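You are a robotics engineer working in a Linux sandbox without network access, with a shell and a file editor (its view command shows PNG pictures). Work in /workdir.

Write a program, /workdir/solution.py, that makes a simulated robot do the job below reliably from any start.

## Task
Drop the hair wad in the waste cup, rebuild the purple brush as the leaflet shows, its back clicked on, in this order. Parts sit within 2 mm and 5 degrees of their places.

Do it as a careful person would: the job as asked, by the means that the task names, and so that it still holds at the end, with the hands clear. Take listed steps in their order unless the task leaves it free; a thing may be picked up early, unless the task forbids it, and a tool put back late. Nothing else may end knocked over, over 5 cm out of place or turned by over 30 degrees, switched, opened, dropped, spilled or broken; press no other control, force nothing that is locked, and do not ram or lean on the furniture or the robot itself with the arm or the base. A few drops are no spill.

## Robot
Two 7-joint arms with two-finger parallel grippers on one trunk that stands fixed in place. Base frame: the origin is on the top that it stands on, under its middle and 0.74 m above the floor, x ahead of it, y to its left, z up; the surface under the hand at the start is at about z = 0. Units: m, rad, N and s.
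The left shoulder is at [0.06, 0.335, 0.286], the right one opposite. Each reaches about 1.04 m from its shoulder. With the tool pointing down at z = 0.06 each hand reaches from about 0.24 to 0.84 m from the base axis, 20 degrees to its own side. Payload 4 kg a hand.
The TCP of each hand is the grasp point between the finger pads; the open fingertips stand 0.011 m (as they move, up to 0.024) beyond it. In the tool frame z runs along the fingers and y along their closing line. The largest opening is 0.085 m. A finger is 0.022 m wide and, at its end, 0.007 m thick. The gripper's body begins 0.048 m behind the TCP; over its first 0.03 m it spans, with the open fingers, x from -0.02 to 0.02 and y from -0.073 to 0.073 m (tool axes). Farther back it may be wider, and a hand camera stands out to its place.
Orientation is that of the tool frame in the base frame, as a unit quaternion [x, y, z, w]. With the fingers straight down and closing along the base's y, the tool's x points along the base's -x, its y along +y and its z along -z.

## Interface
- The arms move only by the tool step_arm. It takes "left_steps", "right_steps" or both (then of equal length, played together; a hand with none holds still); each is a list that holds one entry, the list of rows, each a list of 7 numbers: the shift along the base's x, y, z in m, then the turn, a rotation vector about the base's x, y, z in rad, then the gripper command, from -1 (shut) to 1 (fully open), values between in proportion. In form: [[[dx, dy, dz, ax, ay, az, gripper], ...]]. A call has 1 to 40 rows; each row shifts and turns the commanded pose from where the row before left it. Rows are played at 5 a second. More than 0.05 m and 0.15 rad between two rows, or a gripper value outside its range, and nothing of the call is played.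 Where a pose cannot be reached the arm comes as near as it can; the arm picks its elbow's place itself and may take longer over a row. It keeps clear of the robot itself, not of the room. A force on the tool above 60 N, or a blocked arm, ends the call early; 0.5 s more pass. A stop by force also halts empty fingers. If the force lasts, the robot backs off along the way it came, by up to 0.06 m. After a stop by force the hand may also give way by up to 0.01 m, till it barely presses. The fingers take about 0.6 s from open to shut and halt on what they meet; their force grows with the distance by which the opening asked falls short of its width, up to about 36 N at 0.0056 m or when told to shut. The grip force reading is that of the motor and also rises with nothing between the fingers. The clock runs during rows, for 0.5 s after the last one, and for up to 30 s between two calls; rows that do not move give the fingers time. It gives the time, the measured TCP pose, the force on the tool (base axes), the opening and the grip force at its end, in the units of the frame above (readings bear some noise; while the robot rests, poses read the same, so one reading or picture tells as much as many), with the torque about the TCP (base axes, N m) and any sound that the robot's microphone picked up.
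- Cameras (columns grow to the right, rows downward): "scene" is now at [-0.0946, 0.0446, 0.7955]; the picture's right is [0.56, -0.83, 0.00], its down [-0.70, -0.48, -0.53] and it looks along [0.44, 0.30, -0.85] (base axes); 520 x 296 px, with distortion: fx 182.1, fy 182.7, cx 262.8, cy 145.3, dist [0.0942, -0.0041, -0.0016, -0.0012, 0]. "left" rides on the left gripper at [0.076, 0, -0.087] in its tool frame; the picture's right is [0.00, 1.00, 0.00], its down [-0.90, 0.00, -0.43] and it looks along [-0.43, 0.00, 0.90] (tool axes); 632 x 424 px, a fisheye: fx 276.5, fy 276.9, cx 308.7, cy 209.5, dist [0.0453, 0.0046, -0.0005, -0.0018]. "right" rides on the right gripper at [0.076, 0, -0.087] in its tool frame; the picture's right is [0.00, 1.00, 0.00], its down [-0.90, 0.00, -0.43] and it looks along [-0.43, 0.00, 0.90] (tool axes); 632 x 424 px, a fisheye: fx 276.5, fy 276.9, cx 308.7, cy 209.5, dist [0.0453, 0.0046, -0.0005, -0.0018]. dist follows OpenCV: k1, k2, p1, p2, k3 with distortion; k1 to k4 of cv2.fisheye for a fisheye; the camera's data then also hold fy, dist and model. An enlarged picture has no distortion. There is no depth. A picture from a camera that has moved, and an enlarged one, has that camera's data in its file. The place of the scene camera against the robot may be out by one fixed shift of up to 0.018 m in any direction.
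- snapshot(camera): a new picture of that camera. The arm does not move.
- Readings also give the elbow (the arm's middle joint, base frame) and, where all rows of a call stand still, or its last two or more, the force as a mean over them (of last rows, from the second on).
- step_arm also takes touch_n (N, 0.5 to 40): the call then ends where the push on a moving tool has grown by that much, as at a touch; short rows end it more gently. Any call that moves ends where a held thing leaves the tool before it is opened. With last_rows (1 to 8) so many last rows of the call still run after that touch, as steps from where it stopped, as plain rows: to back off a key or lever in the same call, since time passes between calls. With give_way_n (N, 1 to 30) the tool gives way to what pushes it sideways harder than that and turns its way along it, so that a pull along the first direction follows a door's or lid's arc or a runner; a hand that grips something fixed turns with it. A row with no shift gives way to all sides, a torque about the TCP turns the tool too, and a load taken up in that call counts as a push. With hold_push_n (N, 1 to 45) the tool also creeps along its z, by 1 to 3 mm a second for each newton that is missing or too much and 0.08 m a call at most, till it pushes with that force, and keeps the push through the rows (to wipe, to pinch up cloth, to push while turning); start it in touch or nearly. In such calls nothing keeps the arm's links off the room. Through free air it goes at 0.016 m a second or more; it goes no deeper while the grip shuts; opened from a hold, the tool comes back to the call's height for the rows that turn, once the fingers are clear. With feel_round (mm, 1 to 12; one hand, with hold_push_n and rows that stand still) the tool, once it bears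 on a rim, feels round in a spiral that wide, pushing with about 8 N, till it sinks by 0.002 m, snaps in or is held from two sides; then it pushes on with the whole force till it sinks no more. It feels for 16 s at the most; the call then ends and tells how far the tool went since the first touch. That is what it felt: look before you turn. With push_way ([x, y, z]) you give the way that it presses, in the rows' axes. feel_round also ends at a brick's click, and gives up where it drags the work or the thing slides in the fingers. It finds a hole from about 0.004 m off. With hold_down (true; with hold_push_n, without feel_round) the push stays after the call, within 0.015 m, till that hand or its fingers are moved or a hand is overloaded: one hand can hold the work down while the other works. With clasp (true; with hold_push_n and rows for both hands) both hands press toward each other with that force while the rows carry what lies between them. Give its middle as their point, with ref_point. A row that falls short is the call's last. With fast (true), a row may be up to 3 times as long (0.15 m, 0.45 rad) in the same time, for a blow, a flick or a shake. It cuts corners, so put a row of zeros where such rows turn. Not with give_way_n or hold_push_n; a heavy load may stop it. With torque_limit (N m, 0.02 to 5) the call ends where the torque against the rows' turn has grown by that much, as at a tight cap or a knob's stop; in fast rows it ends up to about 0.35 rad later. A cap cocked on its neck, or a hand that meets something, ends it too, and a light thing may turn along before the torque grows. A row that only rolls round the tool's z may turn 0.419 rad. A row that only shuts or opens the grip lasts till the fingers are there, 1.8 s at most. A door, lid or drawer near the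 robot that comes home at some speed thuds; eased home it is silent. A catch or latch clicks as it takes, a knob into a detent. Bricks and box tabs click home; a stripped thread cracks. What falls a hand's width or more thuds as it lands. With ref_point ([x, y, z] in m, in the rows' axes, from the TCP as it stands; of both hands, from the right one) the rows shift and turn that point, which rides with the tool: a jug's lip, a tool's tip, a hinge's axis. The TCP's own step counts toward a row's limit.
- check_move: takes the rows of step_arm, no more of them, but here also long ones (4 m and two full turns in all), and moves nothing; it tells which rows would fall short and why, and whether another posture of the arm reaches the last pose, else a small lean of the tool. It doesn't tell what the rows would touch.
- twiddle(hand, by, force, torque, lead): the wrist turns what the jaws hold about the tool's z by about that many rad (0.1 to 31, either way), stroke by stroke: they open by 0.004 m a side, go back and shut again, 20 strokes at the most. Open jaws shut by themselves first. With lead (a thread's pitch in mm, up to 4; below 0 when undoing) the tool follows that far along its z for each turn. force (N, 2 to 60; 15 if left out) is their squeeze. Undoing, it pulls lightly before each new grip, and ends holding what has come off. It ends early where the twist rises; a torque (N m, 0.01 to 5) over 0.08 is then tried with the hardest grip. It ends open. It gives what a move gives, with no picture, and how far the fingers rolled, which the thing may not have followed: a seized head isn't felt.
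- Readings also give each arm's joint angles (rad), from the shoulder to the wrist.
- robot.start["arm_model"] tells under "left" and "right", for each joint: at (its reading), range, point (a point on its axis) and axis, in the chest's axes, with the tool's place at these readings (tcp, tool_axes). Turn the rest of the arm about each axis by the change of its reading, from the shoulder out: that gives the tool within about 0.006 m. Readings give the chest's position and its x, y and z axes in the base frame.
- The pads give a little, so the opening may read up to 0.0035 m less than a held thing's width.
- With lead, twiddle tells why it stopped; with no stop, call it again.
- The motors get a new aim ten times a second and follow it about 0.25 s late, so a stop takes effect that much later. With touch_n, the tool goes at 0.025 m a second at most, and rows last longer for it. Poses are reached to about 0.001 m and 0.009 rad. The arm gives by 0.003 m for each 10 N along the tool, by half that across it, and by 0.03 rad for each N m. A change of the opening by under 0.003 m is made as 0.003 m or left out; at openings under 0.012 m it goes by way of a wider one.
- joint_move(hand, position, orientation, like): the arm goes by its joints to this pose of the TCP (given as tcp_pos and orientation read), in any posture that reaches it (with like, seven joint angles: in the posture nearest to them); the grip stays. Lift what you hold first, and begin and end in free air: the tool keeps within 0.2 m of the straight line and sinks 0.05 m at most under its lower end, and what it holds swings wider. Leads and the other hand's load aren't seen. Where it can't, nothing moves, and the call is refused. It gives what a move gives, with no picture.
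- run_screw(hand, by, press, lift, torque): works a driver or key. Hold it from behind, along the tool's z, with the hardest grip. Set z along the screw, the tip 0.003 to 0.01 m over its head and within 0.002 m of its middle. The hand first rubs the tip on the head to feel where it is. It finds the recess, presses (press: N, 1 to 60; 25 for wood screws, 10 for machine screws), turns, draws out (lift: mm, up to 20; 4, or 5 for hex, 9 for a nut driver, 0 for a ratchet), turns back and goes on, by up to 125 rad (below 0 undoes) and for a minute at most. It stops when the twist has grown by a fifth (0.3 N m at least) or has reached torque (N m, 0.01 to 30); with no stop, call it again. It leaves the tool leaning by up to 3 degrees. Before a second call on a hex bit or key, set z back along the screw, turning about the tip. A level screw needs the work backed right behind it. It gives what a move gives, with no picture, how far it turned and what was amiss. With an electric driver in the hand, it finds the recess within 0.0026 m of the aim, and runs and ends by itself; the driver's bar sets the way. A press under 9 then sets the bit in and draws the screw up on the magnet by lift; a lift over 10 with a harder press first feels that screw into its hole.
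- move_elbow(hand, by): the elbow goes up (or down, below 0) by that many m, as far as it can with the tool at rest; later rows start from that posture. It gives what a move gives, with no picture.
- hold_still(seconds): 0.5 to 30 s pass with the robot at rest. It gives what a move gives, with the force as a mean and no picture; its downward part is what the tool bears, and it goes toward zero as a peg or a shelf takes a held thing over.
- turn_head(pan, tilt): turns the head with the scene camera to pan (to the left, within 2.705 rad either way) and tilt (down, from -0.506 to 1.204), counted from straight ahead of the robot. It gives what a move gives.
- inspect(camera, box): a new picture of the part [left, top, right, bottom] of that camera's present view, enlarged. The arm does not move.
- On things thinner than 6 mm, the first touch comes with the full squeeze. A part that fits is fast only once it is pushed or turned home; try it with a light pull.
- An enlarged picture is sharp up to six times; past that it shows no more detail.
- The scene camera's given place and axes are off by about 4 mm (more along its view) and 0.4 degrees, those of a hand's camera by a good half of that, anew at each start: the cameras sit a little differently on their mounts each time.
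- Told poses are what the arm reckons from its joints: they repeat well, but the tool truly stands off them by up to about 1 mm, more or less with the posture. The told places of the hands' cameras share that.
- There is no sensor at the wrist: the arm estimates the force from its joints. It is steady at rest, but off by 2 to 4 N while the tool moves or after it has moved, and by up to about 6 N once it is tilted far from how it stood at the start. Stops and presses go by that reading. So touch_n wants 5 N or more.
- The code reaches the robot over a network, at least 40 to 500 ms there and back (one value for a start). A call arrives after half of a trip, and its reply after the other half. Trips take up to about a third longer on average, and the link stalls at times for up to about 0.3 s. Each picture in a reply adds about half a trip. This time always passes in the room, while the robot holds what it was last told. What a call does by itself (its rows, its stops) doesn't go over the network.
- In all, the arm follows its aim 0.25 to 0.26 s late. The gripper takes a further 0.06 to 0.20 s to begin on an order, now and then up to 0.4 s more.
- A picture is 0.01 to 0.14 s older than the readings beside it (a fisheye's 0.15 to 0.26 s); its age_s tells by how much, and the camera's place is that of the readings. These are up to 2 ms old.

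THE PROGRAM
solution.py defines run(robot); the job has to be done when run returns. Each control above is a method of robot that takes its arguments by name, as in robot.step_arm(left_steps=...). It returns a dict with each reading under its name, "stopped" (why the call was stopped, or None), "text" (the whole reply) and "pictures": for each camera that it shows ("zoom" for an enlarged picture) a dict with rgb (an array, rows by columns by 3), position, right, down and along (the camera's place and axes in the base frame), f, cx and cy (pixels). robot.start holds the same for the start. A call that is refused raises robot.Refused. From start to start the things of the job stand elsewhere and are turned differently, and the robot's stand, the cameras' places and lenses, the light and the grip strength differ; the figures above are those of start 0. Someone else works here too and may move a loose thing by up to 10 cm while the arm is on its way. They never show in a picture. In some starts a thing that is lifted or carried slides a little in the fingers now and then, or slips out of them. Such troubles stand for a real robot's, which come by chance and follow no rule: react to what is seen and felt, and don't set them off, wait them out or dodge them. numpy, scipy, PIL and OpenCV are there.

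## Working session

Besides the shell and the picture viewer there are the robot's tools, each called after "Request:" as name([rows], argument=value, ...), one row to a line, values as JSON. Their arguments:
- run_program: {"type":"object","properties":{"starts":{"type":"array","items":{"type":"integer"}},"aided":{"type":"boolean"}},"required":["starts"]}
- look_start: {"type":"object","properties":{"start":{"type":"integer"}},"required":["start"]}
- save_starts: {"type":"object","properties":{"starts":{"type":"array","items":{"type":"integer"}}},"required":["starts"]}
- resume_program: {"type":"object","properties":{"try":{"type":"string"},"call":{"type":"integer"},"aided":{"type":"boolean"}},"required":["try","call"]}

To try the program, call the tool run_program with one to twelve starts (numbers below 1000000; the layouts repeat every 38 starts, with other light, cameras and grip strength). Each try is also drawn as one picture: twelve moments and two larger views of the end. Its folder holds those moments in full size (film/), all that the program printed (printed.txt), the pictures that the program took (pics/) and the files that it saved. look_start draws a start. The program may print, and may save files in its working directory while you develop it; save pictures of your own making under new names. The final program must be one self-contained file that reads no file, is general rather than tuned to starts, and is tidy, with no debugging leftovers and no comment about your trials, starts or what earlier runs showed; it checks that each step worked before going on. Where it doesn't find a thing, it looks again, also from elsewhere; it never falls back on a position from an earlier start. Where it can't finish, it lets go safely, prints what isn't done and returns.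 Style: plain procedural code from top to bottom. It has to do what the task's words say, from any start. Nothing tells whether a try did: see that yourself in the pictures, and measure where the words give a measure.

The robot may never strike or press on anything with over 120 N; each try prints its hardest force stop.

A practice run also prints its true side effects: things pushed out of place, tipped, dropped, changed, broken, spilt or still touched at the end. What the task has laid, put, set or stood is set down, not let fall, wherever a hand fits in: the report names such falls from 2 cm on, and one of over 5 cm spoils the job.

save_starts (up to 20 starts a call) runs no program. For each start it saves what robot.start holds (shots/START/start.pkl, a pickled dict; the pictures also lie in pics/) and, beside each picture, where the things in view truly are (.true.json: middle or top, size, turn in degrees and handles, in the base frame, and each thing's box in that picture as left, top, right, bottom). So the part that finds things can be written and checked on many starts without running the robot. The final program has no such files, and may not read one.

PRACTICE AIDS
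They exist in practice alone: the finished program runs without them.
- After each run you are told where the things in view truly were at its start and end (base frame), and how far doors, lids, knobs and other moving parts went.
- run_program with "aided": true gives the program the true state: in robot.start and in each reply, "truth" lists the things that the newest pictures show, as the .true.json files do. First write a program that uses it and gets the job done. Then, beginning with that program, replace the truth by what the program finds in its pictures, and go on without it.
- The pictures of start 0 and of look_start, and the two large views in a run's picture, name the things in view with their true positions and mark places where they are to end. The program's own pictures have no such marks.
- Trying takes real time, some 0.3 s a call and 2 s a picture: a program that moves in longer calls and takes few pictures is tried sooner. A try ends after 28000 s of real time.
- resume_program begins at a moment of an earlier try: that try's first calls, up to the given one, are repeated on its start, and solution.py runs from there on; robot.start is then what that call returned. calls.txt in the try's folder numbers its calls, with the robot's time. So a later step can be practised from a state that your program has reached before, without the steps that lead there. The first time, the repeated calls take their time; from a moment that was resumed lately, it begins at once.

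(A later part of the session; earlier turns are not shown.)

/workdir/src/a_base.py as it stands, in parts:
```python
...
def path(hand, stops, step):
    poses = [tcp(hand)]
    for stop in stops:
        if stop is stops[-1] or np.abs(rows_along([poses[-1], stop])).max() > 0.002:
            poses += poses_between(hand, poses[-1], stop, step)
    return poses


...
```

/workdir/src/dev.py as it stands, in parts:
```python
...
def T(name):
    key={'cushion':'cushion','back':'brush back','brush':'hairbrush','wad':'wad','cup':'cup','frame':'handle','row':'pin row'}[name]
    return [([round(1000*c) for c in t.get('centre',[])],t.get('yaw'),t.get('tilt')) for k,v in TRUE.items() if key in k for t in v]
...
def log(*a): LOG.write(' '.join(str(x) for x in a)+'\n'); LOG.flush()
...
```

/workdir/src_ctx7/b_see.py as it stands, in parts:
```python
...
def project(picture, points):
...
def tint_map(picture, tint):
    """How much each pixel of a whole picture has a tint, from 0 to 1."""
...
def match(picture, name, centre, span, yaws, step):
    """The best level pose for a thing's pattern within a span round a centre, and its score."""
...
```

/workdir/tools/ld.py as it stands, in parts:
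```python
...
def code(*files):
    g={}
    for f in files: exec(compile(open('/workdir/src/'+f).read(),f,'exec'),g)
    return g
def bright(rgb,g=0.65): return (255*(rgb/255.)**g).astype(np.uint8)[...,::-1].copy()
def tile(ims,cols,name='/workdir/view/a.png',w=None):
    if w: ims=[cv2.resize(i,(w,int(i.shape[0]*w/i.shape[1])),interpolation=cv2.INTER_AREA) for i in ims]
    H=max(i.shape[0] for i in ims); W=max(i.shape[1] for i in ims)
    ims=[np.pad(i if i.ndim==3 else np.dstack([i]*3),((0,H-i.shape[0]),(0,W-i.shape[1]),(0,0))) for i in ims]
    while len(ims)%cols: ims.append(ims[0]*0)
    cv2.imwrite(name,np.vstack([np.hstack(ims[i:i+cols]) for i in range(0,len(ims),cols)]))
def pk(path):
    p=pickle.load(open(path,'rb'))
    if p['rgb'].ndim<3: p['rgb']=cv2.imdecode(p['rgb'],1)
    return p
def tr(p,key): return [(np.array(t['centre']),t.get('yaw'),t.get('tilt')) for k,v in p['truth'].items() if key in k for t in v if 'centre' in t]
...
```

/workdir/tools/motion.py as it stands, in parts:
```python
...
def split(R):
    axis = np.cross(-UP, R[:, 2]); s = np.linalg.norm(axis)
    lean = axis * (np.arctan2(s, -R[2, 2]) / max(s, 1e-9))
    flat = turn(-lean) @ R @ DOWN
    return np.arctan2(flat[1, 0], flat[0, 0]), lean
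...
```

Request:
run_program(starts=[0,2,4,10,25,7], aided=true)

```text
start 0: the program ran to its end; ended at 423 s after 234 calls; force stops 0; side effects: none; picture: runs/035_start0/film.png
truly, at the start (base frame, m): hair wad middle [0.373, 0.615, 0.051], turned 0.0 degrees; waste cup top [0.33, 0.723, 0.016], turned -90.0 degrees; red brush cushion middle [0.198, 0.26, 0.02], turned 165.0 degrees; pin row middle [0.352, 0.505, 0.027], turned 0.0 degrees; pin row middle [0.352, 0.463, 0.027], turned 0.0 degrees; pin row middle [0.352, 0.421, 0.027], turned 0.0 degrees; pin row middle [0.352, 0.379, 0.027], turned 0.0 degrees; pin row middle [0.352, 0.337, 0.027], turned 0.0 degrees; pin row middle [0.352, 0.295, 0.027], turned 0.0 degrees; pin row middle [0.352, 0.253, 0.027], turned 0.0 degrees; pin row middle [0.352, 0.211, 0.027], turned 0.0 degrees; pin row middle [0.352, 0.169, 0.027], turned 0.0 degrees; pin row middle [0.352, 0.127, 0.027], turned 0.0 degrees; purple brush back middle [0.211, 0.145, 0.019], turned -118.0 degrees; hairbrush middle [0.3, 0.615, 0.029], turned 0.0 degrees; brush leaflet middle [0.578, 0.422, 0.133], turned -91.0 degrees
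truly, at the end (base frame, m): hair wad middle [0.339, 0.726, 0.026], turned -163.0 degrees; waste cup top [0.341, 0.725, 0.016], turned -99.0 degrees; red brush cushion middle [0.198, 0.261, 0.02], turned 165.0 degrees; pin row middle [0.352, 0.506, 0.027], turned 0.0 degrees; pin row middle [0.353, 0.464, 0.027], turned 0.0 degrees; pin row middle [0.352, 0.421, 0.027], turned 0.0 degrees; pin row middle [0.352, 0.379, 0.027], turned 0.0 degrees; pin row middle [0.352, 0.338, 0.027], turned 0.0 degrees; pin row middle [0.352, 0.296, 0.027], turned 0.0 degrees; pin row middle [0.352, 0.254, 0.027], turned 0.0 degrees; pin row middle [0.352, 0.212, 0.027], turned 0.0 degrees; pin row middle [0.352, 0.17, 0.027], turned 0.0 degrees; pin row middle [0.352, 0.128, 0.027], turned 0.0 degrees; purple brush back middle [0.211, 0.146, 0.019], turned -118.0 degrees; hairbrush middle [0.301, 0.614, 0.029], turned 0.0 degrees; waste cup middle [0.341, 0.725, 0.042], turned -99.0 degrees
strip_brush: injected drop
strip_brush: no room to grip the brush where it lay
strip_brush: no room to grip the brush where it lay
bin_wad: injected drop
bin_wad: the left hand missed its grip
ok True

start 2: the program ran to its end; ended at 298 s after 155 calls; force stops 0; side effects: none; picture: runs/035_start2/film.png
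truly, at the start (base frame, m): hair wad middle [0.423, 0.665, 0.051], turned 0.0 degrees; waste cup top [0.38, 0.773, 0.016], turned -90.0 degrees; red brush cushion middle [0.389, 0.09, 0.014], turned 91.0 degrees; pin row middle [0.402, 0.555, 0.027], turned 0.0 degrees; pin row middle [0.402, 0.513, 0.027], turned 0.0 degrees; pin row middle [0.402, 0.471, 0.027], turned 0.0 degrees; pin row middle [0.402, 0.429, 0.027], turned 0.0 degrees; pin row middle [0.402, 0.387, 0.027], turned 0.0 degrees; pin row middle [0.402, 0.345, 0.027], turned 0.0 degrees; pin row middle [0.402, 0.303, 0.027], turned 0.0 degrees; pin row middle [0.402, 0.261, 0.027], turned 0.0 degrees; pin row middle [0.402, 0.219, 0.027], turned 0.0 degrees; pin row middle [0.402, 0.177, 0.027], turned 0.0 degrees; purple brush back middle [0.275, 0.144, 0.019], turned -92.0 degrees; brush leaflet middle [0.598, 0.564, 0.133], turned -87.0 degrees; purple brush handle middle [0.295, 0.455, 0.043], turned -90.0 degrees
truly, at the end (base frame, m): hair wad middle [0.522, 0.455, 0.046], turned 1.0 degrees; waste cup top [0.38, 0.773, 0.016], turned -90.0 degrees; red brush cushion middle [0.389, 0.09, 0.014], turned 91.0 degrees; pin row middle [0.402, 0.555, 0.027], turned 0.0 degrees; pin row middle [0.402, 0.513, 0.027], turned 0.0 degrees; pin row middle [0.402, 0.471, 0.027], turned 0.0 degrees; pin row middle [0.402, 0.428, 0.027], turned 0.0 degrees; pin row middle [0.402, 0.387, 0.027], turned 0.0 degrees; pin row middle [0.402, 0.345, 0.027], turned 0.0 degrees; pin row middle [0.402, 0.303, 0.027], turned 0.0 degrees; pin row middle [0.402, 0.261, 0.027], turned 0.0 degrees; pin row middle [0.402, 0.219, 0.027], turned 0.0 degrees; pin row middle [0.402, 0.177, 0.027], turned 0.0 degrees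; purple brush back middle [0.275, 0.144, 0.019], turned -92.0 degrees; hairbrush middle [0.448, 0.453, 0.031], turned 1.0 degrees; brush board middle [0.35, 0.475, 0.023], turned -90.0 degrees
strip_brush: injected drop
strip_brush: no room to grip the brush where it lay
strip_brush: no room to grip the brush where it lay
strip_brush: no room to grip the brush where it lay
strip_brush: no room to grip the brush where it lay
strip_brush: no room to grip the brush where it lay
strip_brush: no room to grip the brush where it lay
strip_brush: the left hand fell short
strip_brush: the left hand fell short
strip_brush: the left hand fell short
strip_brush: the left hand fell short
strip_brush: the left hand fell short
clear_hands: the left hand fell short
clear_hands: the left hand fell short
clear_hands: the left hand fell short
clear_hands: the left hand fell short
clear_hands: the left hand fell short
clear_hands: the left hand fell short
clear_hands: the left hand fell short
clear_hands: the left hand fell short
clear_hands: the left hand fell short
clear_hands: the left hand fell short
clear_hands: the left hand fell short
clear_hands: the left hand fell short
ok False

start 4: the program ran to its end; ended at 307 s after 195 calls; force stops 0; side effects: none; picture: runs/035_start4/film.png
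truly, at the start (base frame, m): hair wad middle [0.373, 0.615, 0.051], turned 0.0 degrees; waste cup top [0.33, 0.723, 0.016], turned -90.0 degrees; red brush cushion middle [0.178, 0.258, 0.02], turned 28.0 degrees; pin row middle [0.352, 0.505, 0.027], turned 0.0 degrees; pin row middle [0.352, 0.463, 0.027], turned 0.0 degrees; pin row middle [0.352, 0.421, 0.027], turned 0.0 degrees; pin row middle [0.352, 0.379, 0.027], turned 0.0 degrees; pin row middle [0.352, 0.337, 0.027], turned 0.0 degrees; pin row middle [0.352, 0.295, 0.027], turned 0.0 degrees; pin row middle [0.352, 0.253, 0.027], turned 0.0 degrees; pin row middle [0.352, 0.211, 0.027], turned 0.0 degrees; pin row middle [0.352, 0.169, 0.027], turned 0.0 degrees; pin row middle [0.352, 0.127, 0.027], turned 0.0 degrees; purple brush back middle [0.153, 0.129, 0.015], turned 159.0 degrees; brush leaflet middle [0.583, 0.478, 0.133], turned -89.0 degrees; waste cup middle [0.33, 0.723, 0.042], turned -90.0 degrees
truly, at the end (base frame, m): hair wad middle [0.333, 0.725, 0.026], turned 3.0 degrees; waste cup top [0.331, 0.723, 0.016], turned -91.0 degrees; red brush cushion middle [0.178, 0.258, 0.02], turned 28.0 degrees; pin row middle [0.352, 0.505, 0.027], turned 0.0 degrees; pin row middle [0.352, 0.463, 0.027], turned 0.0 degrees; pin row middle [0.352, 0.421, 0.027], turned 0.0 degrees; pin row middle [0.352, 0.379, 0.027], turned 0.0 degrees; pin row middle [0.352, 0.337, 0.027], turned 0.0 degrees; pin row middle [0.352, 0.294, 0.027], turned 0.0 degrees; pin row middle [0.352, 0.253, 0.027], turned 0.0 degrees; pin row middle [0.352, 0.211, 0.027], turned 0.0 degrees; pin row middle [0.352, 0.169, 0.027], turned 0.0 degrees; pin row middle [0.352, 0.127, 0.027], turned 0.0 degrees; purple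 brush back middle [0.153, 0.129, 0.015], turned 159.0 degrees; hairbrush middle [0.308, 0.615, 0.029], turned -1.0 degrees; waste cup middle [0.331, 0.723, 0.042], turned -91.0 degrees
bin_wad: injected drop
return_brush: injected drop
return_brush: the yellow brush does not lie where it was put
ok True

start 10: the program ran to its end; ended at 550 s after 395 calls; force stops 0; side effects: none; picture: runs/035_start10/film.png
truly, at the start (base frame, m): hair wad middle [0.423, 0.615, 0.051], turned 0.0 degrees; waste cup top [0.38, 0.723, 0.016], turned -90.0 degrees; red brush cushion middle [0.224, 0.217, 0.018], turned 100.0 degrees; pin row middle [0.402, 0.505, 0.027], turned 0.0 degrees; pin row middle [0.402, 0.463, 0.027], turned 0.0 degrees; pin row middle [0.402, 0.421, 0.027], turned 0.0 degrees; pin row middle [0.402, 0.379, 0.027], turned 0.0 degrees; pin row middle [0.402, 0.337, 0.027], turned 0.0 degrees; pin row middle [0.402, 0.295, 0.027], turned 0.0 degrees; pin row middle [0.402, 0.253, 0.027], turned 0.0 degrees; pin row middle [0.402, 0.211, 0.027], turned 0.0 degrees; pin row middle [0.402, 0.169, 0.027], turned 0.0 degrees; pin row middle [0.402, 0.127, 0.027], turned 0.0 degrees; purple brush back middle [0.255, 0.1, 0.019], turned 140.0 degrees; purple brush handle middle [0.295, 0.405, 0.043], turned -90.0 degrees; brush board middle [0.35, 0.425, 0.023], turned -90.0 degrees
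truly, at the end (base frame, m): hair wad middle [0.059, 0.405, 0.011], turned -18.0 degrees; red brush cushion middle [0.222, 0.215, 0.018], turned 98.0 degrees; pin row middle [0.398, 0.504, 0.027], turned 1.0 degrees; pin row middle [0.398, 0.463, 0.027], turned 1.0 degrees; pin row middle [0.398, 0.421, 0.027], turned 1.0 degrees; pin row middle [0.398, 0.379, 0.027], turned 1.0 degrees; pin row middle [0.399, 0.337, 0.027], turned 1.0 degrees; pin row middle [0.399, 0.295, 0.027], turned 1.0 degrees; pin row middle [0.4, 0.253, 0.027], turned 1.0 degrees; pin row middle [0.4, 0.211, 0.027], turned 1.0 degrees; pin row middle [0.4, 0.169, 0.027], turned 1.0 degrees; pin row middle [0.401, 0.127, 0.027], turned 1.0 degrees; purple brush back middle [0.254, 0.098, 0.019], turned 141.0 degrees; waste cup middle [0.374, 0.722, 0.042], turned -90.0 degrees; brush board middle [0.346, 0.424, 0.023], turned -89.0 degrees; purple brush handle middle [0.291, 0.404, 0.043], turned -89.0 degrees
strip_brush: injected drop
bin_wad: injected drop
bin_wad: the left hand missed its grip
bin_wad: stopped in row 2 (left hand): the held thing left the tool; the commanded pose is now the measured one
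bin_wad: the left hand can't get a view
bin_wad: the left hand can't get a view
bin_wad: the left hand can't get a view
bin_wad: the left hand can't get a view
bin_wad: the left hand can't get a view
bin_wad: the left hand can't get a view
bin_wad: the left hand can't get a view
bin_wad: the left hand can't get a view
bin_wad: the left hand can't get a view
ok False

start 25: the program ran to its end; ended at 602 s after 360 calls; force stops 0; side effects: none; picture: runs/035_start25/film.png
truly, at the start (base frame, m): hair wad middle [0.291, 0.578, 0.051], turned 179.0 degrees; waste cup top [0.33, 0.723, 0.016], turned -90.0 degrees; red brush cushion middle [0.164, 0.223, 0.017], turned 23.0 degrees; pin row middle [0.352, 0.505, 0.027], turned 0.0 degrees; pin row middle [0.352, 0.463, 0.027], turned 0.0 degrees; pin row middle [0.352, 0.421, 0.027], turned 0.0 degrees; pin row middle [0.352, 0.379, 0.027], turned 0.0 degrees; pin row middle [0.352, 0.337, 0.027], turned 0.0 degrees; pin row middle [0.352, 0.295, 0.027], turned 0.0 degrees; pin row middle [0.352, 0.253, 0.027], turned 0.0 degrees; pin row middle [0.352, 0.211, 0.027], turned 0.0 degrees; pin row middle [0.352, 0.169, 0.027], turned 0.0 degrees; pin row middle [0.352, 0.127, 0.027], turned 0.0 degrees; purple brush back middle [0.202, 0.126, 0.019], turned -175.0 degrees; hairbrush middle [0.363, 0.576, 0.029], turned 179.0 degrees; waste cup middle [0.33, 0.723, 0.042], turned -90.0 degrees
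truly, at the end (base frame, m): hair wad middle [0.329, 0.724, 0.026], turned 0.0 degrees; waste cup top [0.329, 0.721, 0.016], turned -91.0 degrees; red brush cushion middle [0.164, 0.221, 0.017], turned 20.0 degrees; pin row middle [0.352, 0.502, 0.027], turned 0.0 degrees; pin row middle [0.352, 0.46, 0.027], turned 0.0 degrees; pin row middle [0.352, 0.418, 0.027], turned 0.0 degrees; pin row middle [0.352, 0.376, 0.027], turned 0.0 degrees; pin row middle [0.351, 0.334, 0.027], turned 0.0 degrees; pin row middle [0.352, 0.292, 0.027], turned 0.0 degrees; pin row middle [0.352, 0.25, 0.027], turned 0.0 degrees; pin row middle [0.352, 0.208, 0.027], turned 0.0 degrees; pin row middle [0.352, 0.166, 0.027], turned 0.0 degrees; pin row middle [0.352, 0.124, 0.027], turned 0.0 degrees; purple brush back middle [0.202, 0.123, 0.019], turned -175.0 degrees; hairbrush middle [0.361, 0.575, 0.029], turned 179.0 degrees; waste cup middle [0.329, 0.721, 0.042], turned -91.0 degrees
bin_wad: injected drop
bin_wad: the left hand missed its grip
bin_wad: the left hand missed its grip
bin_wad: the left hand missed its grip
bin_wad: the left hand missed its grip
bin_wad: the left hand missed its grip
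bin_wad: the left hand missed its grip
return_brush: injected drop
return_brush: stopped in row 3 (left hand): the held thing left the tool; the commanded pose is now the measured one
ok True

start 7: the program ran to its end; ended at 501 s after 470 calls; force stops 0; side effects: none; picture: runs/035_start7/film.png
truly, at the start (base frame, m): hair wad middle [0.373, 0.615, 0.051], turned 0.0 degrees; waste cup top [0.33, 0.723, 0.016], turned -90.0 degrees; red brush cushion middle [0.189, 0.249, 0.02], turned -128.0 degrees; pin row middle [0.352, 0.505, 0.027], turned 0.0 degrees; pin row middle [0.352, 0.463, 0.027], turned 0.0 degrees; pin row middle [0.352, 0.421, 0.027], turned 0.0 degrees; pin row middle [0.352, 0.379, 0.027], turned 0.0 degrees; pin row middle [0.352, 0.337, 0.027], turned 0.0 degrees; pin row middle [0.352, 0.295, 0.027], turned 0.0 degrees; pin row middle [0.352, 0.253, 0.027], turned 0.0 degrees; pin row middle [0.352, 0.211, 0.027], turned 0.0 degrees; pin row middle [0.352, 0.169, 0.027], turned 0.0 degrees; pin row middle [0.352, 0.127, 0.027], turned 0.0 degrees; purple brush back middle [0.202, 0.057, 0.015], turned -79.0 degrees; waste cup middle [0.33, 0.723, 0.042], turned -90.0 degrees; hairbrush middle [0.3, 0.615, 0.029], turned 0.0 degrees
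truly, at the end (base frame, m): hair wad middle [0.3, 0.409, 0.036], turned -3.0 degrees; red brush cushion middle [0.189, 0.249, 0.02], turned -128.0 degrees; pin row middle [0.352, 0.505, 0.027], turned 0.0 degrees; pin row middle [0.352, 0.463, 0.027], turned 0.0 degrees; pin row middle [0.352, 0.421, 0.027], turned 0.0 degrees; pin row middle [0.352, 0.379, 0.027], turned 0.0 degrees; pin row middle [0.352, 0.337, 0.027], turned 0.0 degrees; pin row middle [0.352, 0.295, 0.027], turned 0.0 degrees; pin row middle [0.352, 0.253, 0.027], turned 0.0 degrees; pin row middle [0.352, 0.211, 0.027], turned 0.0 degrees; pin row middle [0.352, 0.168, 0.027], turned 0.0 degrees; pin row middle [0.352, 0.127, 0.027], turned 0.0 degrees; purple brush back middle [0.202, 0.057, 0.015], turned -79.0 degrees; waste cup middle [0.33, 0.723, 0.042], turned -90.0 degrees; brush leaflet middle [0.563, 0.469, 0.133], turned -88.0 degrees; brush board middle [0.3, 0.425, 0.023], turned -90.0 degrees
strip_brush: injected drop
bin_wad: injected drop
bin_wad: lost sight of the wad
bin_wad: lost sight of the wad
bin_wad: lost sight of the wad
bin_wad: lost sight of the wad
bin_wad: lost sight of the wad
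bin_wad: lost sight of the wad
bin_wad: lost sight of the wad
bin_wad: lost sight of the wad
bin_wad: lost sight of the wad
bin_wad: lost sight of the wad
bin_wad: no room to grip the wad where it lay
ok False
```

```bash
cd /workdir; cat > tools/wl.sh <<'E'
#!/bin/bash
# wl.sh run start from to : log lines between call numbers
awk -v a=$3 -v b=$4 '{ if (match($0,/#[0-9]+/)) n=substr($0,RSTART+1,RLENGTH-1)+0; if (n>=a && n<=b) print }' /workdir/runs/$1_start$2/log.txt | grep -v "put_back\|^wall\|moved #.*pin row\|moved #.*board\|moved #.*handle" | cut -c1-${W:-200}
E
chmod +x tools/wl.sh; tools/wl.sh 035 2 30 140 | grep -v "search brush"
```

```text
#32 t61 find_brush [351.0 665.0 26.0] y0.0 t0.0 T[([350, 665, 29], 0.0, 0)]
#33 t61 best_grasp brush of 132: ('left', 1.5, '[339.0 665.0 40.9] y-0.0 t180.0', 0.009)
#37 t68 close_on left [339.4 665.3 40.5] y-0.2 t179.8 w0.0196 cost 1.5 q[-0.9  0.7  0. ]
#39 t0 INJECT brush 0.32 [338.0 356.5 94.1] y-0.1 t179.5
#39 SETBACK in strip_brush injected drop 
   moved #43 hair wad [0.423, 0.665, 0.051] [0.433, 0.449, 0.068] 2.0 9
#43 t78 free_spot [ 0.475 -0.04   0.   ]
   moved #46 hairbrush [0.35, 0.665, 0.029] [0.358, 0.447, 0.057] 2.0 9
#50 t86 find_brush [350.0 447.0 26.0] y0.0 t0.0 T[([358, 447, 57], 2.0, 9)]
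#50 t86 best_grasp brush of 132: None
#51 t86 best_grasp brush of 1040: ('left', 0.8, '[350.0 449.9 42.7] y-90.0 t180.0', 0.0)
#57 t107 drag [ 0.    -0.018  0.   ]
#57 SETBACK in strip_brush no room to grip the brush where it lay 
#60 t112 free_spot [ 0.475 -0.04   0.   ]
   moved #65 hairbrush [0.358, 0.447, 0.057] [0.359, 0.445, 0.057] 5.0 10
#65 t119 find_brush [352.0 447.0 26.0] y7.0 t0.0 T[([359, 445, 57], 5.0, 10)]
#65 t119 best_grasp brush of 132: None
#66 t119 best_grasp brush of 1040: ('left', 0.5, '[351.6 449.9 42.7] y97.0 t180.0', 0.0)
#72 t140 drag [0.03  0.004 0.   ]
#72 SETBACK in strip_brush no room to grip the brush where it lay 
   moved #75 hair wad [0.434, 0.449, 0.068] [0.473, 0.45, 0.062] 1.0 8
#75 t145 free_spot [ 0.475 -0.04   0.   ]
   moved #79 hairbrush [0.359, 0.445, 0.057] [0.398, 0.449, 0.05] 1.0 8
#83 t153 find_brush [393.0 451.0 26.0] y5.0 t0.0 T[([398, 449, 50], 1.0, 8)]
#83 t153 best_grasp brush of 132: None
#84 t153 best_grasp brush of 1040: ('left', 1.6, '[393.1 450.2 41.6] y95.0 t172.5', 0.0)
#90 t175 drag [0.09  0.008 0.   ]
#90 SETBACK in strip_brush no room to grip the brush where it lay 
   moved #93 hair wad [0.473, 0.45, 0.062] [0.516, 0.455, 0.046] 1.0 6
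#93 t180 free_spot [ 0.475 -0.04   0.   ]
   moved #97 hairbrush [0.398, 0.449, 0.05] [0.441, 0.455, 0.032] 1.0 6
#101 t187 find_brush [441.0 454.0 26.0] y0.0 t0.0 T[([441, 455, 32], 1.0, 6)]
#101 t187 best_grasp brush of 132: None
#102 t187 best_grasp brush of 1040: ('left', 0.3, '[441.0 451.1 42.7] y-90.0 t180.0', 0.0)
#108 t212 drag [0.018 0.    0.   ]
#108 SETBACK in strip_brush no room to grip the brush where it lay 
   moved #112 hair wad [0.516, 0.455, 0.046] [0.52, 0.455, 0.044] 1.0 8
#112 t218 free_spot [ 0.475 -0.04   0.   ]
   moved #116 hairbrush [0.441, 0.455, 0.032] [0.444, 0.454, 0.032] 1.0 8
#116 t223 find_brush [444.0 455.0 26.0] y3.0 t0.0 T[([444, 454, 32], 1.0, 8)]
#116 t223 best_grasp brush of 132: None
#117 t223 best_grasp brush of 1040: ('left', 0.9, '[444.2 452.1 42.7] y93.0 t180.0', 0.0)
#124 t248 drag [ 0.016 -0.008  0.   ]
#124 SETBACK in strip_brush no room to grip the brush where it lay 
   moved #127 hair wad [0.52, 0.455, 0.044] [0.521, 0.456, 0.047] 2.0 4
#127 t253 free_spot [ 0.475 -0.04   0.   ]
   moved #131 hairbrush [0.444, 0.454, 0.032] [0.447, 0.453, 0.03] 2.0 4
#131 t257 find_brush [448.0 454.0 26.0] y4.0 t0.0 T[([447, 453, 30], 2.0, 4)]
#131 t257 best_grasp brush of 132: None
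#132 t257 best_grasp brush of 1040: ('left', 1.7, '[485.9 466.6 42.5] y-176.0 t172.5', 0.0)
#138 t282 drag [0.075 0.05  0.   ]
#138 SETBACK in strip_brush no room to grip the brush where it lay 
  #139 !! left hand out of reach, approached as far as the arm can: row 5 (row 5: joint 6, 7 at its end (1 is at the shoulder); short by 0.004 m and 0.017 rad)
#139 SETBACK in free_spot the left hand fell short 
#139 SETBACK in strip_brush the left hand fell short 
  #140 !! left hand out of reach, approached as far as the arm can: row 1 (row 1: joint 6, 7 at its end (1 is at the shoulder); short by 0.027 m and 0.122 rad)
#140 SETBACK in free_spot the left hand fell short 
#140 SETBACK in strip_brush the left hand fell short 
```

View /workdir/runs/035_start2/film.png

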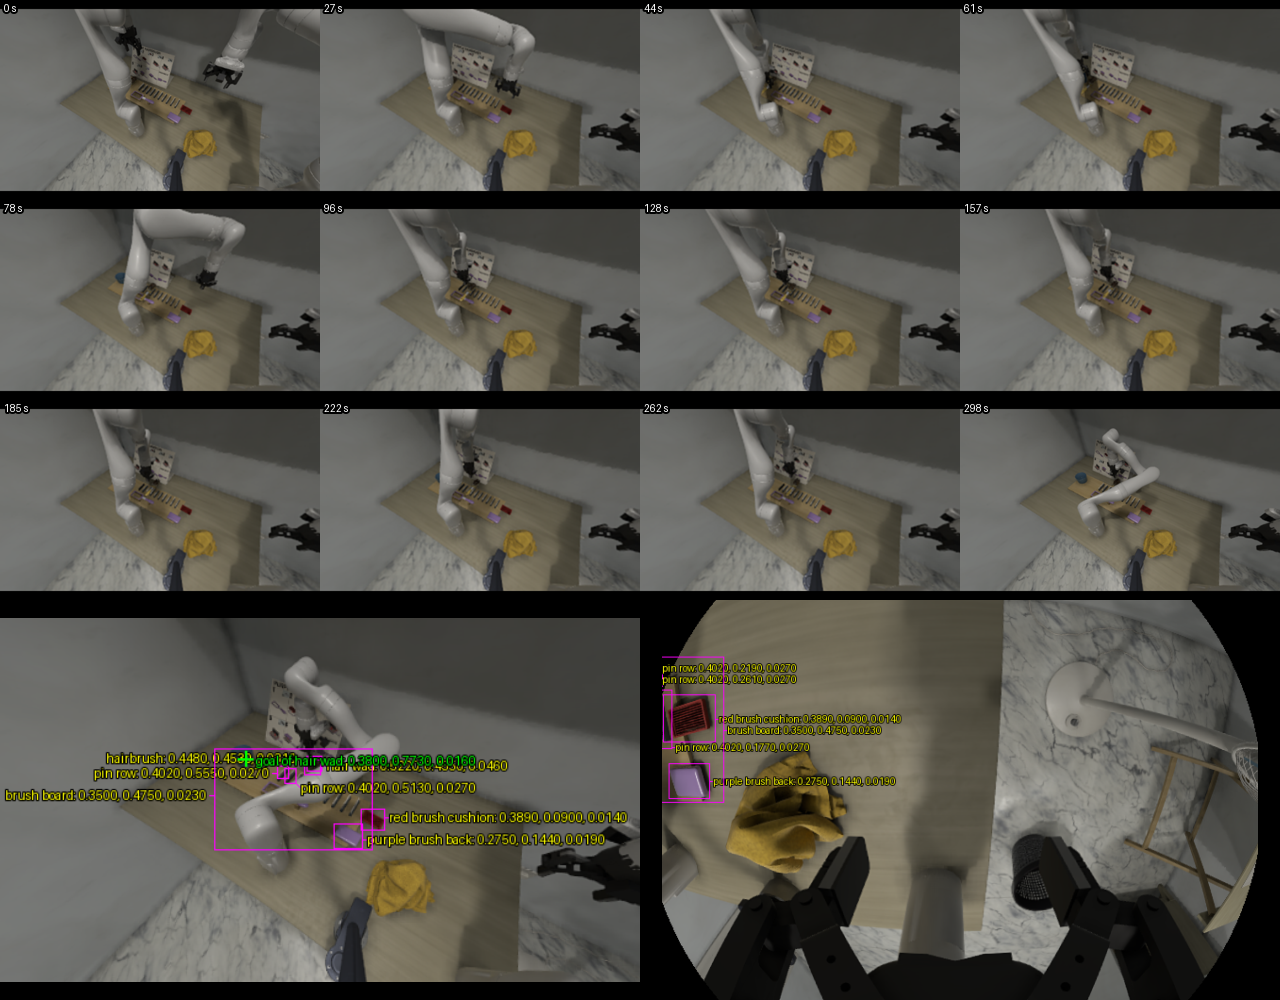

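```bash
cd /workdir; tools/wl.sh 035 2 44 50; echo; tools/wl.sh 035 10 84 215 | grep -v "search cup\|wad_in_cup\|SETBACK in bin_wad" | head -60
```

```text
   moved #46 hairbrush [0.35, 0.665, 0.029] [0.358, 0.447, 0.057] 2.0 9
#46 t83 search brush [354.0 446.0 26.0] y2.0 t0.0 s0.69 T[([358, 447, 57], 2.0, 9)]
#50 t86 search brush [350.0 447.0 26.0] y0.0 t0.0 s0.55 T[([358, 447, 57], 2.0, 9)]
#50 t86 find_brush [350.0 447.0 26.0] y0.0 t0.0 T[([358, 447, 57], 2.0, 9)]
#50 t86 best_grasp brush of 132: None

  #85 heard thud
#85 t0 INJECT wad 0.64 [325.5 532.0 181.6] y0.2 t179.6
   moved #89 hair wad [0.547, -0.031, 0.039] [0.349, 0.475, 0.05] -51.0 9
#98 t164 search wad [343.0 478.0 20.0] y90.0 t0.0 s0.55 T[([349, 475, 50], -51.0, 9)]
#103 t170 search wad [353.0 487.0 20.0] y155.0 t0.0 s0.38 T[([349, 475, 50], -51.0, 9)]
#116 t190 locate wad [352.0 478.5 42.6] y-57.3 t27.8 T[([349, 475, 50], -51.0, 9)]
#117 t190 best_grasp wad of 520: ('left', -0.2, '[363.3 460.4 68.5] y-56.7 t178.9', 0.03)
#123 SETBACK in close_on the left hand missed its grip [(119, 0.1078, 0.0752, 0.2512, 0.0504, False), (120, 0.0685, 0.0752, 0.2512, 0.0504, False), (121, 0.0685, 0.0, 0.2512, 0.0504, False)]
   moved #127 hair wad [0.349, 0.475, 0.05] [0.337, 0.518, 0.035] -91.0 61
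#133 t219 search wad [334.0 524.5 20.0] y99.0 t0.0 s0.67 T[([337, 518, 35], -91.0, 61)]
#137 t225 search wad [336.0 520.5 20.0] y100.0 t0.0 s0.55 T[([337, 518, 35], -91.0, 61)]
#151 t248 locate wad [337.3 518.0 29.1] y106.1 t49.5 T[([337, 518, 35], -91.0, 61)]
#152 t248 best_grasp wad of 1160: ('left', 2.4, '[323.3 536.9 62.1] y106.1 t172.5', 0.005)
#156 t265 close_on left [326.5 540.5 67.2] y106.4 t172.5 w0.02 cost 2.4 q[-0.7  0.5  0.1]
  #158 stop stopped in row 2 (left hand): the held thing left the tool;  [0.3225, 0.5382, 0.1025] 0.0 0.2512
   moved #164 hair wad [0.337, 0.518, 0.035] [0.059, 0.405, 0.011] -18.0 3
   moved #164 red brush cushion [0.224, 0.217, 0.018] [0.222, 0.215, 0.018] 98.0 24
   moved #164 purple brush back [0.255, 0.1, 0.019] [0.254, 0.098, 0.019] 141.0 0
#169 t278 search wad None s0.20 T[([59, 405, 11], -18.0, 3)]
#173 t284 search wad [69.4 405.6 8.0] y153.0 t0.0 s0.66 T[([59, 405, 11], -18.0, 3)]
#179 t323 search wad [57.4 406.6 8.0] y157.0 t0.0 s0.70 T[([59, 405, 11], -18.0, 3)]
  #185 check left hand would fall short: row 5, 6, 7, 8, 9, 10, 11, 12, 13, 14, 15, 16, 17, 18, 19, 20, 21, 22, 23, 24, 25, 26 (row 5: the arm would meet the robot's body; short by 0.002 m and 0.14 ra
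  #186 check left hand would fall short: row 5, 6, 7, 8, 9, 10, 11, 12, 13, 14, 15, 16, 17, 18, 19, 20, 21, 22, 23, 24, 25, 26, 27, 28, 29 (row 5: the arm would meet the robot's body; short by 0.002 m
  #187 check left hand would fall short: row 5, 6, 7, 8, 9, 10, 11, 12, 13, 14, 15, 16, 17, 18, 19, 20, 21, 22, 23, 24, 25, 26, 27, 28, 29, 30, 31, 32 (row 5: the arm would meet the robot's body; shor
  #188 check left hand would fall short: row 25, 26, 27, 28, 29, 30, 31, 32, 33 (row 25: the arm would meet the robot's body; short by 0.003 m and 0.122 rad; another posture of the arm reaches the las
  #189 check left hand would fall short: row 5, 6, 7, 8, 9, 10, 11, 12, 13, 14, 15, 16, 17, 18, 19, 20, 21, 22, 23, 24, 25, 26, 27, 28, 29 (row 5: the arm would meet the robot's body; short by 0.003 m
  #190 check left hand would fall short: row 5, 6, 7, 8, 9, 10, 11, 12, 13, 14, 15, 16, 17, 18, 19, 20, 21, 22, 23, 24, 25, 26, 27 (row 5: the arm would meet the robot's body; short by 0.003 m and 0.1
  #191 check left hand would fall short: row 5, 6, 7, 8, 9, 10, 11, 12, 13, 14, 15, 16, 17, 18, 19, 20, 21, 22, 23, 24, 25, 26, 27, 28, 29, 30, 31, 32 (row 5: the arm would meet the robot's body; shor
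  #192 check left hand would fall short: row 23, 24, 25, 26, 27, 28, 29, 30, 31 (row 23: the arm would meet the robot's body; short by 0.002 m and 0.07 rad; no clear posture reaches the last pose from
  #193 check left hand would fall short: row 22, 23, 24, 25, 26, 27, 28, 29 (row 22: the arm would meet the robot's body; short by 0.003 m and 0.052 rad; no clear posture reaches the last pose from he
#193 SETBACK in locate the left hand can't get a view 
#204 t349 search wad [57.4 405.6 8.0] y158.0 t0.0 s0.67 T[([59, 405, 11], -18.0, 3)]
  #210 check left hand would fall short: row 5, 6, 7, 8, 9, 10, 11, 12, 13, 14, 15, 16, 17, 18, 19, 20, 21, 22, 23, 24, 25, 26 (row 5: the arm would meet the robot's body; short by 0.001 m and 0.105 r
  #211 check left hand would fall short: row 5, 6, 7, 8, 9, 10, 11, 12, 13, 14, 15, 16, 17, 18, 19, 20, 21, 22, 23, 24, 25, 26, 27, 28, 29 (row 5: the arm would meet the robot's body; short by 0.001 m
  #212 check left hand would fall short: row 5, 6, 7, 8, 9, 10, 11, 12, 13, 14, 15, 16, 17, 18, 19, 20, 21, 22, 23, 24, 25, 26, 27, 28, 29, 30, 31, 32 (row 5: the arm would meet the robot's body; shor
  #213 check left hand would fall short: row 27, 28, 29, 30, 31, 32, 33, 34 (row 27: the arm would meet the robot's body; short by 0.003 m and 0.122 rad; another posture of the arm reaches the last po
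  #214 check left hand would fall short: row 5, 7, 8, 9, 10, 11, 12, 13, 14, 15, 16, 17, 18, 19, 20, 21, 22, 23, 24, 25, 26, 27, 28, 29, 30 (row 5: the arm would meet the robot's body; short by 0.002 
  #215 check left hand would fall short: row 5, 7, 8, 9, 10, 11, 12, 13, 14, 15, 16, 17, 18, 19, 20, 21, 22, 23, 24, 25, 26, 27 (row 5: the arm would meet the robot's body; short by 0.003 m and 0.105 
```

```bash
cd /workdir; W=150 tools/wl.sh 035 7 84 150 | grep -v "search cup\|wad_in_cup"| head -30; echo; W=220 tools/wl.sh 035 25 60 290 | grep "locate\|best_gr\|close_on\|drag"; echo;  W=220 tools/wl.sh 035 0 38 190 | grep "locate\|best_gr\|close_on\|drag\|find_brush\|moved.*cup"
```

```text
  #85 elbow left [0.499, 0.045, 1.023, 1.96, -0.037, 1.157, 0.532]
   moved #87 hair wad [0.5, -0.025, 0.039] [0.296, 0.425, 0.05] 9.0 3
#97 t157 search wad [305.0 428.0 20.0] y16.0 t0.0 s0.61 T[([296, 425, 50], 9.0, 3)]
#101 t159 search wad None s0.25 T[([296, 425, 50], 9.0, 3)]
#104 t162 search wad [296.0 426.0 20.0] y16.0 t0.0 s0.67 T[([296, 425, 50], 9.0, 3)]
#108 t165 search wad None s0.34 T[([296, 425, 50], 9.0, 3)]
#111 t168 search wad [297.0 425.0 20.0] y17.0 t0.0 s0.60 T[([296, 425, 50], 9.0, 3)]
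#115 t171 search wad None s0.29 T[([296, 425, 50], 9.0, 3)]
#118 t174 search wad [306.0 428.0 20.0] y14.0 t0.0 s0.63 T[([296, 425, 50], 9.0, 3)]
#122 t177 search wad None s0.26 T[([296, 425, 50], 9.0, 3)]
#122 SETBACK in locate lost sight of the wad 
#122 SETBACK in bin_wad lost sight of the wad 
#131 t185 search wad [306.0 429.0 20.0] y13.0 t0.0 s0.62 T[([296, 425, 50], 9.0, 3)]
#135 t188 search wad None s0.25 T[([296, 425, 50], 9.0, 3)]
#138 t191 search wad [302.0 427.0 20.0] y16.0 t0.0 s0.65 T[([296, 425, 50], 9.0, 3)]
#142 t194 search wad None s0.33 T[([296, 425, 50], 9.0, 3)]
#145 t196 search wad [294.0 427.0 20.0] y16.0 t0.0 s0.65 T[([296, 425, 50], 9.0, 3)]
#149 t199 search wad None s0.31 T[([296, 425, 50], 9.0, 3)]

#93 t164 locate wad [295.6 342.4 32.6] y-176.6 t39.0 T[([299, 340, 50], 2.0, 4)]
#94 t164 best_grasp wad of 1240: ('left', 1.0, '[285.0 351.1 56.6] y3.4 t172.5', 0.005)
#99 SETBACK in close_on the left hand missed its grip [(95, 0.1376, 0.0473, 0.251, 0.0504, False), (96, 0.0966, 0.0473, 0.251, 0.0504, False), (97, 0.0781, 0.0476, 0.251, 0.0504, True)]
#126 t214 locate wad [298.1 344.8 35.9] y179.5 t43.3 T[([298, 341, 50], 2.0, 3)]
#127 t214 best_grasp wad of 1160: ('left', 1.2, '[288.0 353.6 60.4] y-0.5 t172.5', 0.005)
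#132 SETBACK in close_on the left hand missed its grip [(128, 0.1387, 0.0473, 0.251, 0.0504, False), (129, 0.0998, 0.0473, 0.251, 0.0504, False), (130, 0.0792, 0.0476, 0.251, 0.0504, True)]
#155 t259 locate wad [295.2 344.7 31.0] y2.2 t37.8 T[([298, 342, 50], 1.0, 4)]
#156 t259 best_grasp wad of 1320: ('left', 2.0, '[288.0 354.2 50.8] y2.2 t157.5', 0.005)
#161 SETBACK in close_on the left hand missed its grip [(157, 0.1387, 0.0473, 0.251, 0.0504, False), (158, 0.0875, 0.0473, 0.2511, 0.0504, False), (159, 0.0808, 0.0476, 0.251, 0.0504, True)]
#188 t314 locate wad [294.1 344.8 28.3] y-178.5 t33.7 T[([298, 343, 50], 1.0, 4)]
#189 t314 best_grasp wad of 800: ('left', 4.3, '[283.5 341.9 35.5] y7.3 t160.4', 0.03)
#196 SETBACK in close_on the left hand missed its grip [(192, 0.0404, 0.0757, 0.251, 0.0504, True), (193, 0.0443, 0.0751, 0.251, 0.0504, False), (194, 0.0476, 0.0283, 0.251, 0.0504, False)]
#219 t363 locate wad [294.1 363.5 23.3] y178.2 t21.1 T[([301, 364, 32], -13.0, 121)]
#220 t363 best_grasp wad of 1400: ('left', 2.2, '[294.1 365.5 33.8] y177.8 t169.1', 0.03)
#226 SETBACK in close_on the left hand missed its grip [(222, 0.0723, 0.0751, 0.251, 0.0504, False), (223, 0.0348, 0.0751, 0.251, 0.0504, False), (224, 0.0401, 0.02, 0.251, 0.0504, False)]
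#250 t414 locate wad [293.4 361.8 23.9] y-2.0 t24.4 T[([298, 365, 31], -15.0, 121)]
#251 t414 best_grasp wad of 1400: ('left', 2.7, '[294.7 364.0 34.0] y0.3 t166.2', 0.03)
#258 SETBACK in close_on the left hand missed its grip [(254, 0.0365, 0.0751, 0.251, 0.0504, True), (255, 0.0418, 0.0751, 0.251, 0.0504, False), (256, 0.0442, 0.0185, 0.251, 0.0504, False)]
#281 t463 locate wad [297.0 361.9 21.2] y168.5 t42.8 T[([297, 365, 32], -13.0, 124)]
#282 t463 best_grasp wad of 1240: ('left', 0.7, '[291.3 372.3 48.4] y-11.5 t172.5', 0.005)
#286 t480 close_on left [290.5 369.9 52.5] y-12.0 t172.8 w0.02 cost 0.7 q[-0.4  0.5 -0.3]

#50 t93 find_brush [301.0 398.0 26.0] y-2.0 t0.0 T[([307, 398, 57], 1.0, 9)]
#50 t93 best_grasp brush of 132: None
#51 t93 best_grasp brush of 1040: ('left', 0.5, '[301.1 400.9 42.7] y-92.0 t180.0', 0.0)
#57 t114 drag [-0.001 -0.018  0.   ]
#65 t125 find_brush [304.0 398.0 26.0] y7.0 t0.0 T[([310, 396, 57], 3.0, 9)]
#65 t125 best_grasp brush of 132: None
#66 t125 best_grasp brush of 1040: ('left', 1.1, '[303.6 400.9 42.7] y97.0 t180.0', 0.0)
#73 t149 drag [-0.007 -0.017  0.   ]
#80 t159 find_brush [299.0 394.0 26.0] y3.0 t0.0 T[([305, 395, 58], 5.0, 10)]
#81 t159 best_grasp brush of 132: ('left', 3.8, '[297.0 393.9 40.9] y3.0 t180.0', 0.009)
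#85 t166 close_on left [297.4 393.5 41.1] y3.1 t179.9 w0.0209 cost 3.8 q[-0.1  0.5  0.2]
#96 t184 find_brush [440.6 -30.0 14.0] y0.0 t0.0 T[([439, -30, 17], 0.0, 0)]
#103 t200 close_on right [419.1 -30.2 30.8] y-179.8 t154.9 w0.0197 cost 2.7 q[ 0.7  0.7 -0.3]
#107 t207 close_on left [513.4 -30.6 49.0] y-0.3 t179.9 w0.0487 cost 0.0 q[0.8 0.9 0.3]
#146 t266 locate wad [288.7 442.9 48.6] y-172.7 t40.6 T[([288, 440, 48], 1.0, 154)]
#147 t266 best_grasp wad of 1400: ('left', -0.1, '[278.5 443.3 66.8] y-160.1 t171.3', 0.03)
#153 SETBACK in close_on the left hand missed its grip [(149, 0.1055, 0.0751, 0.2503, 0.0504, False), (150, 0.0668, 0.0751, 0.2503, 0.0504, False), (151, 0.0679, 0.0156, 0.2503, 0.0504, False)]
#180 t330 locate wad [313.0 446.1 45.6] y-178.1 t68.4 T[([311, 443, 47], 7.0, 74)]
#181 t330 best_grasp wad of 960: ('left', -0.9, '[309.4 451.4 78.2] y-178.1 t180.0', 0.005)
#185 t346 close_on left [311.3 448.6 82.9] y-177.9 t178.9 w0.0209 cost -0.9 q[-0.   0.4  0.6]
```

```bash
cd /workdir; cat > tools/t23.py <<'E'
import sys; sys.path.insert(0,'/workdir/tools')
from ld import *
globals().update(code('a_base.py','b_see.py','b2_comb.py','c_plan.py'))
ims=[]
for a in sys.argv[1:]:
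    d,n,k=a.split(':'); ns=sorted(int(os.path.basename(f)[1:-4]) for f in glob.glob('runs/'+d+'/p*.pkl'))
    for m in [m for m in ns if m<=int(n)][-int(k):]:
        p=pk(f'runs/{d}/p{m:03d}.pkl'); T=tr(p,'wad')[0]; u,v=np.clip(np.int32(project(p,T[0])),100,[530,324]); s=np.s_[v-100:v+100,u-100:u+100]
        ims.append(np.vstack([bright(p['rgb'])[s],np.dstack([np.uint8(255*tint_map(p,'hair')[s])]*3)]))
tile(ims,7)
E
python3 tools/t23.py 035_start7:97:1 035_start7:101:1 035_start25:93:3 035_start25:219:3 035_start0:146:3 035_start10:116:3
```

```text
(no output)
```

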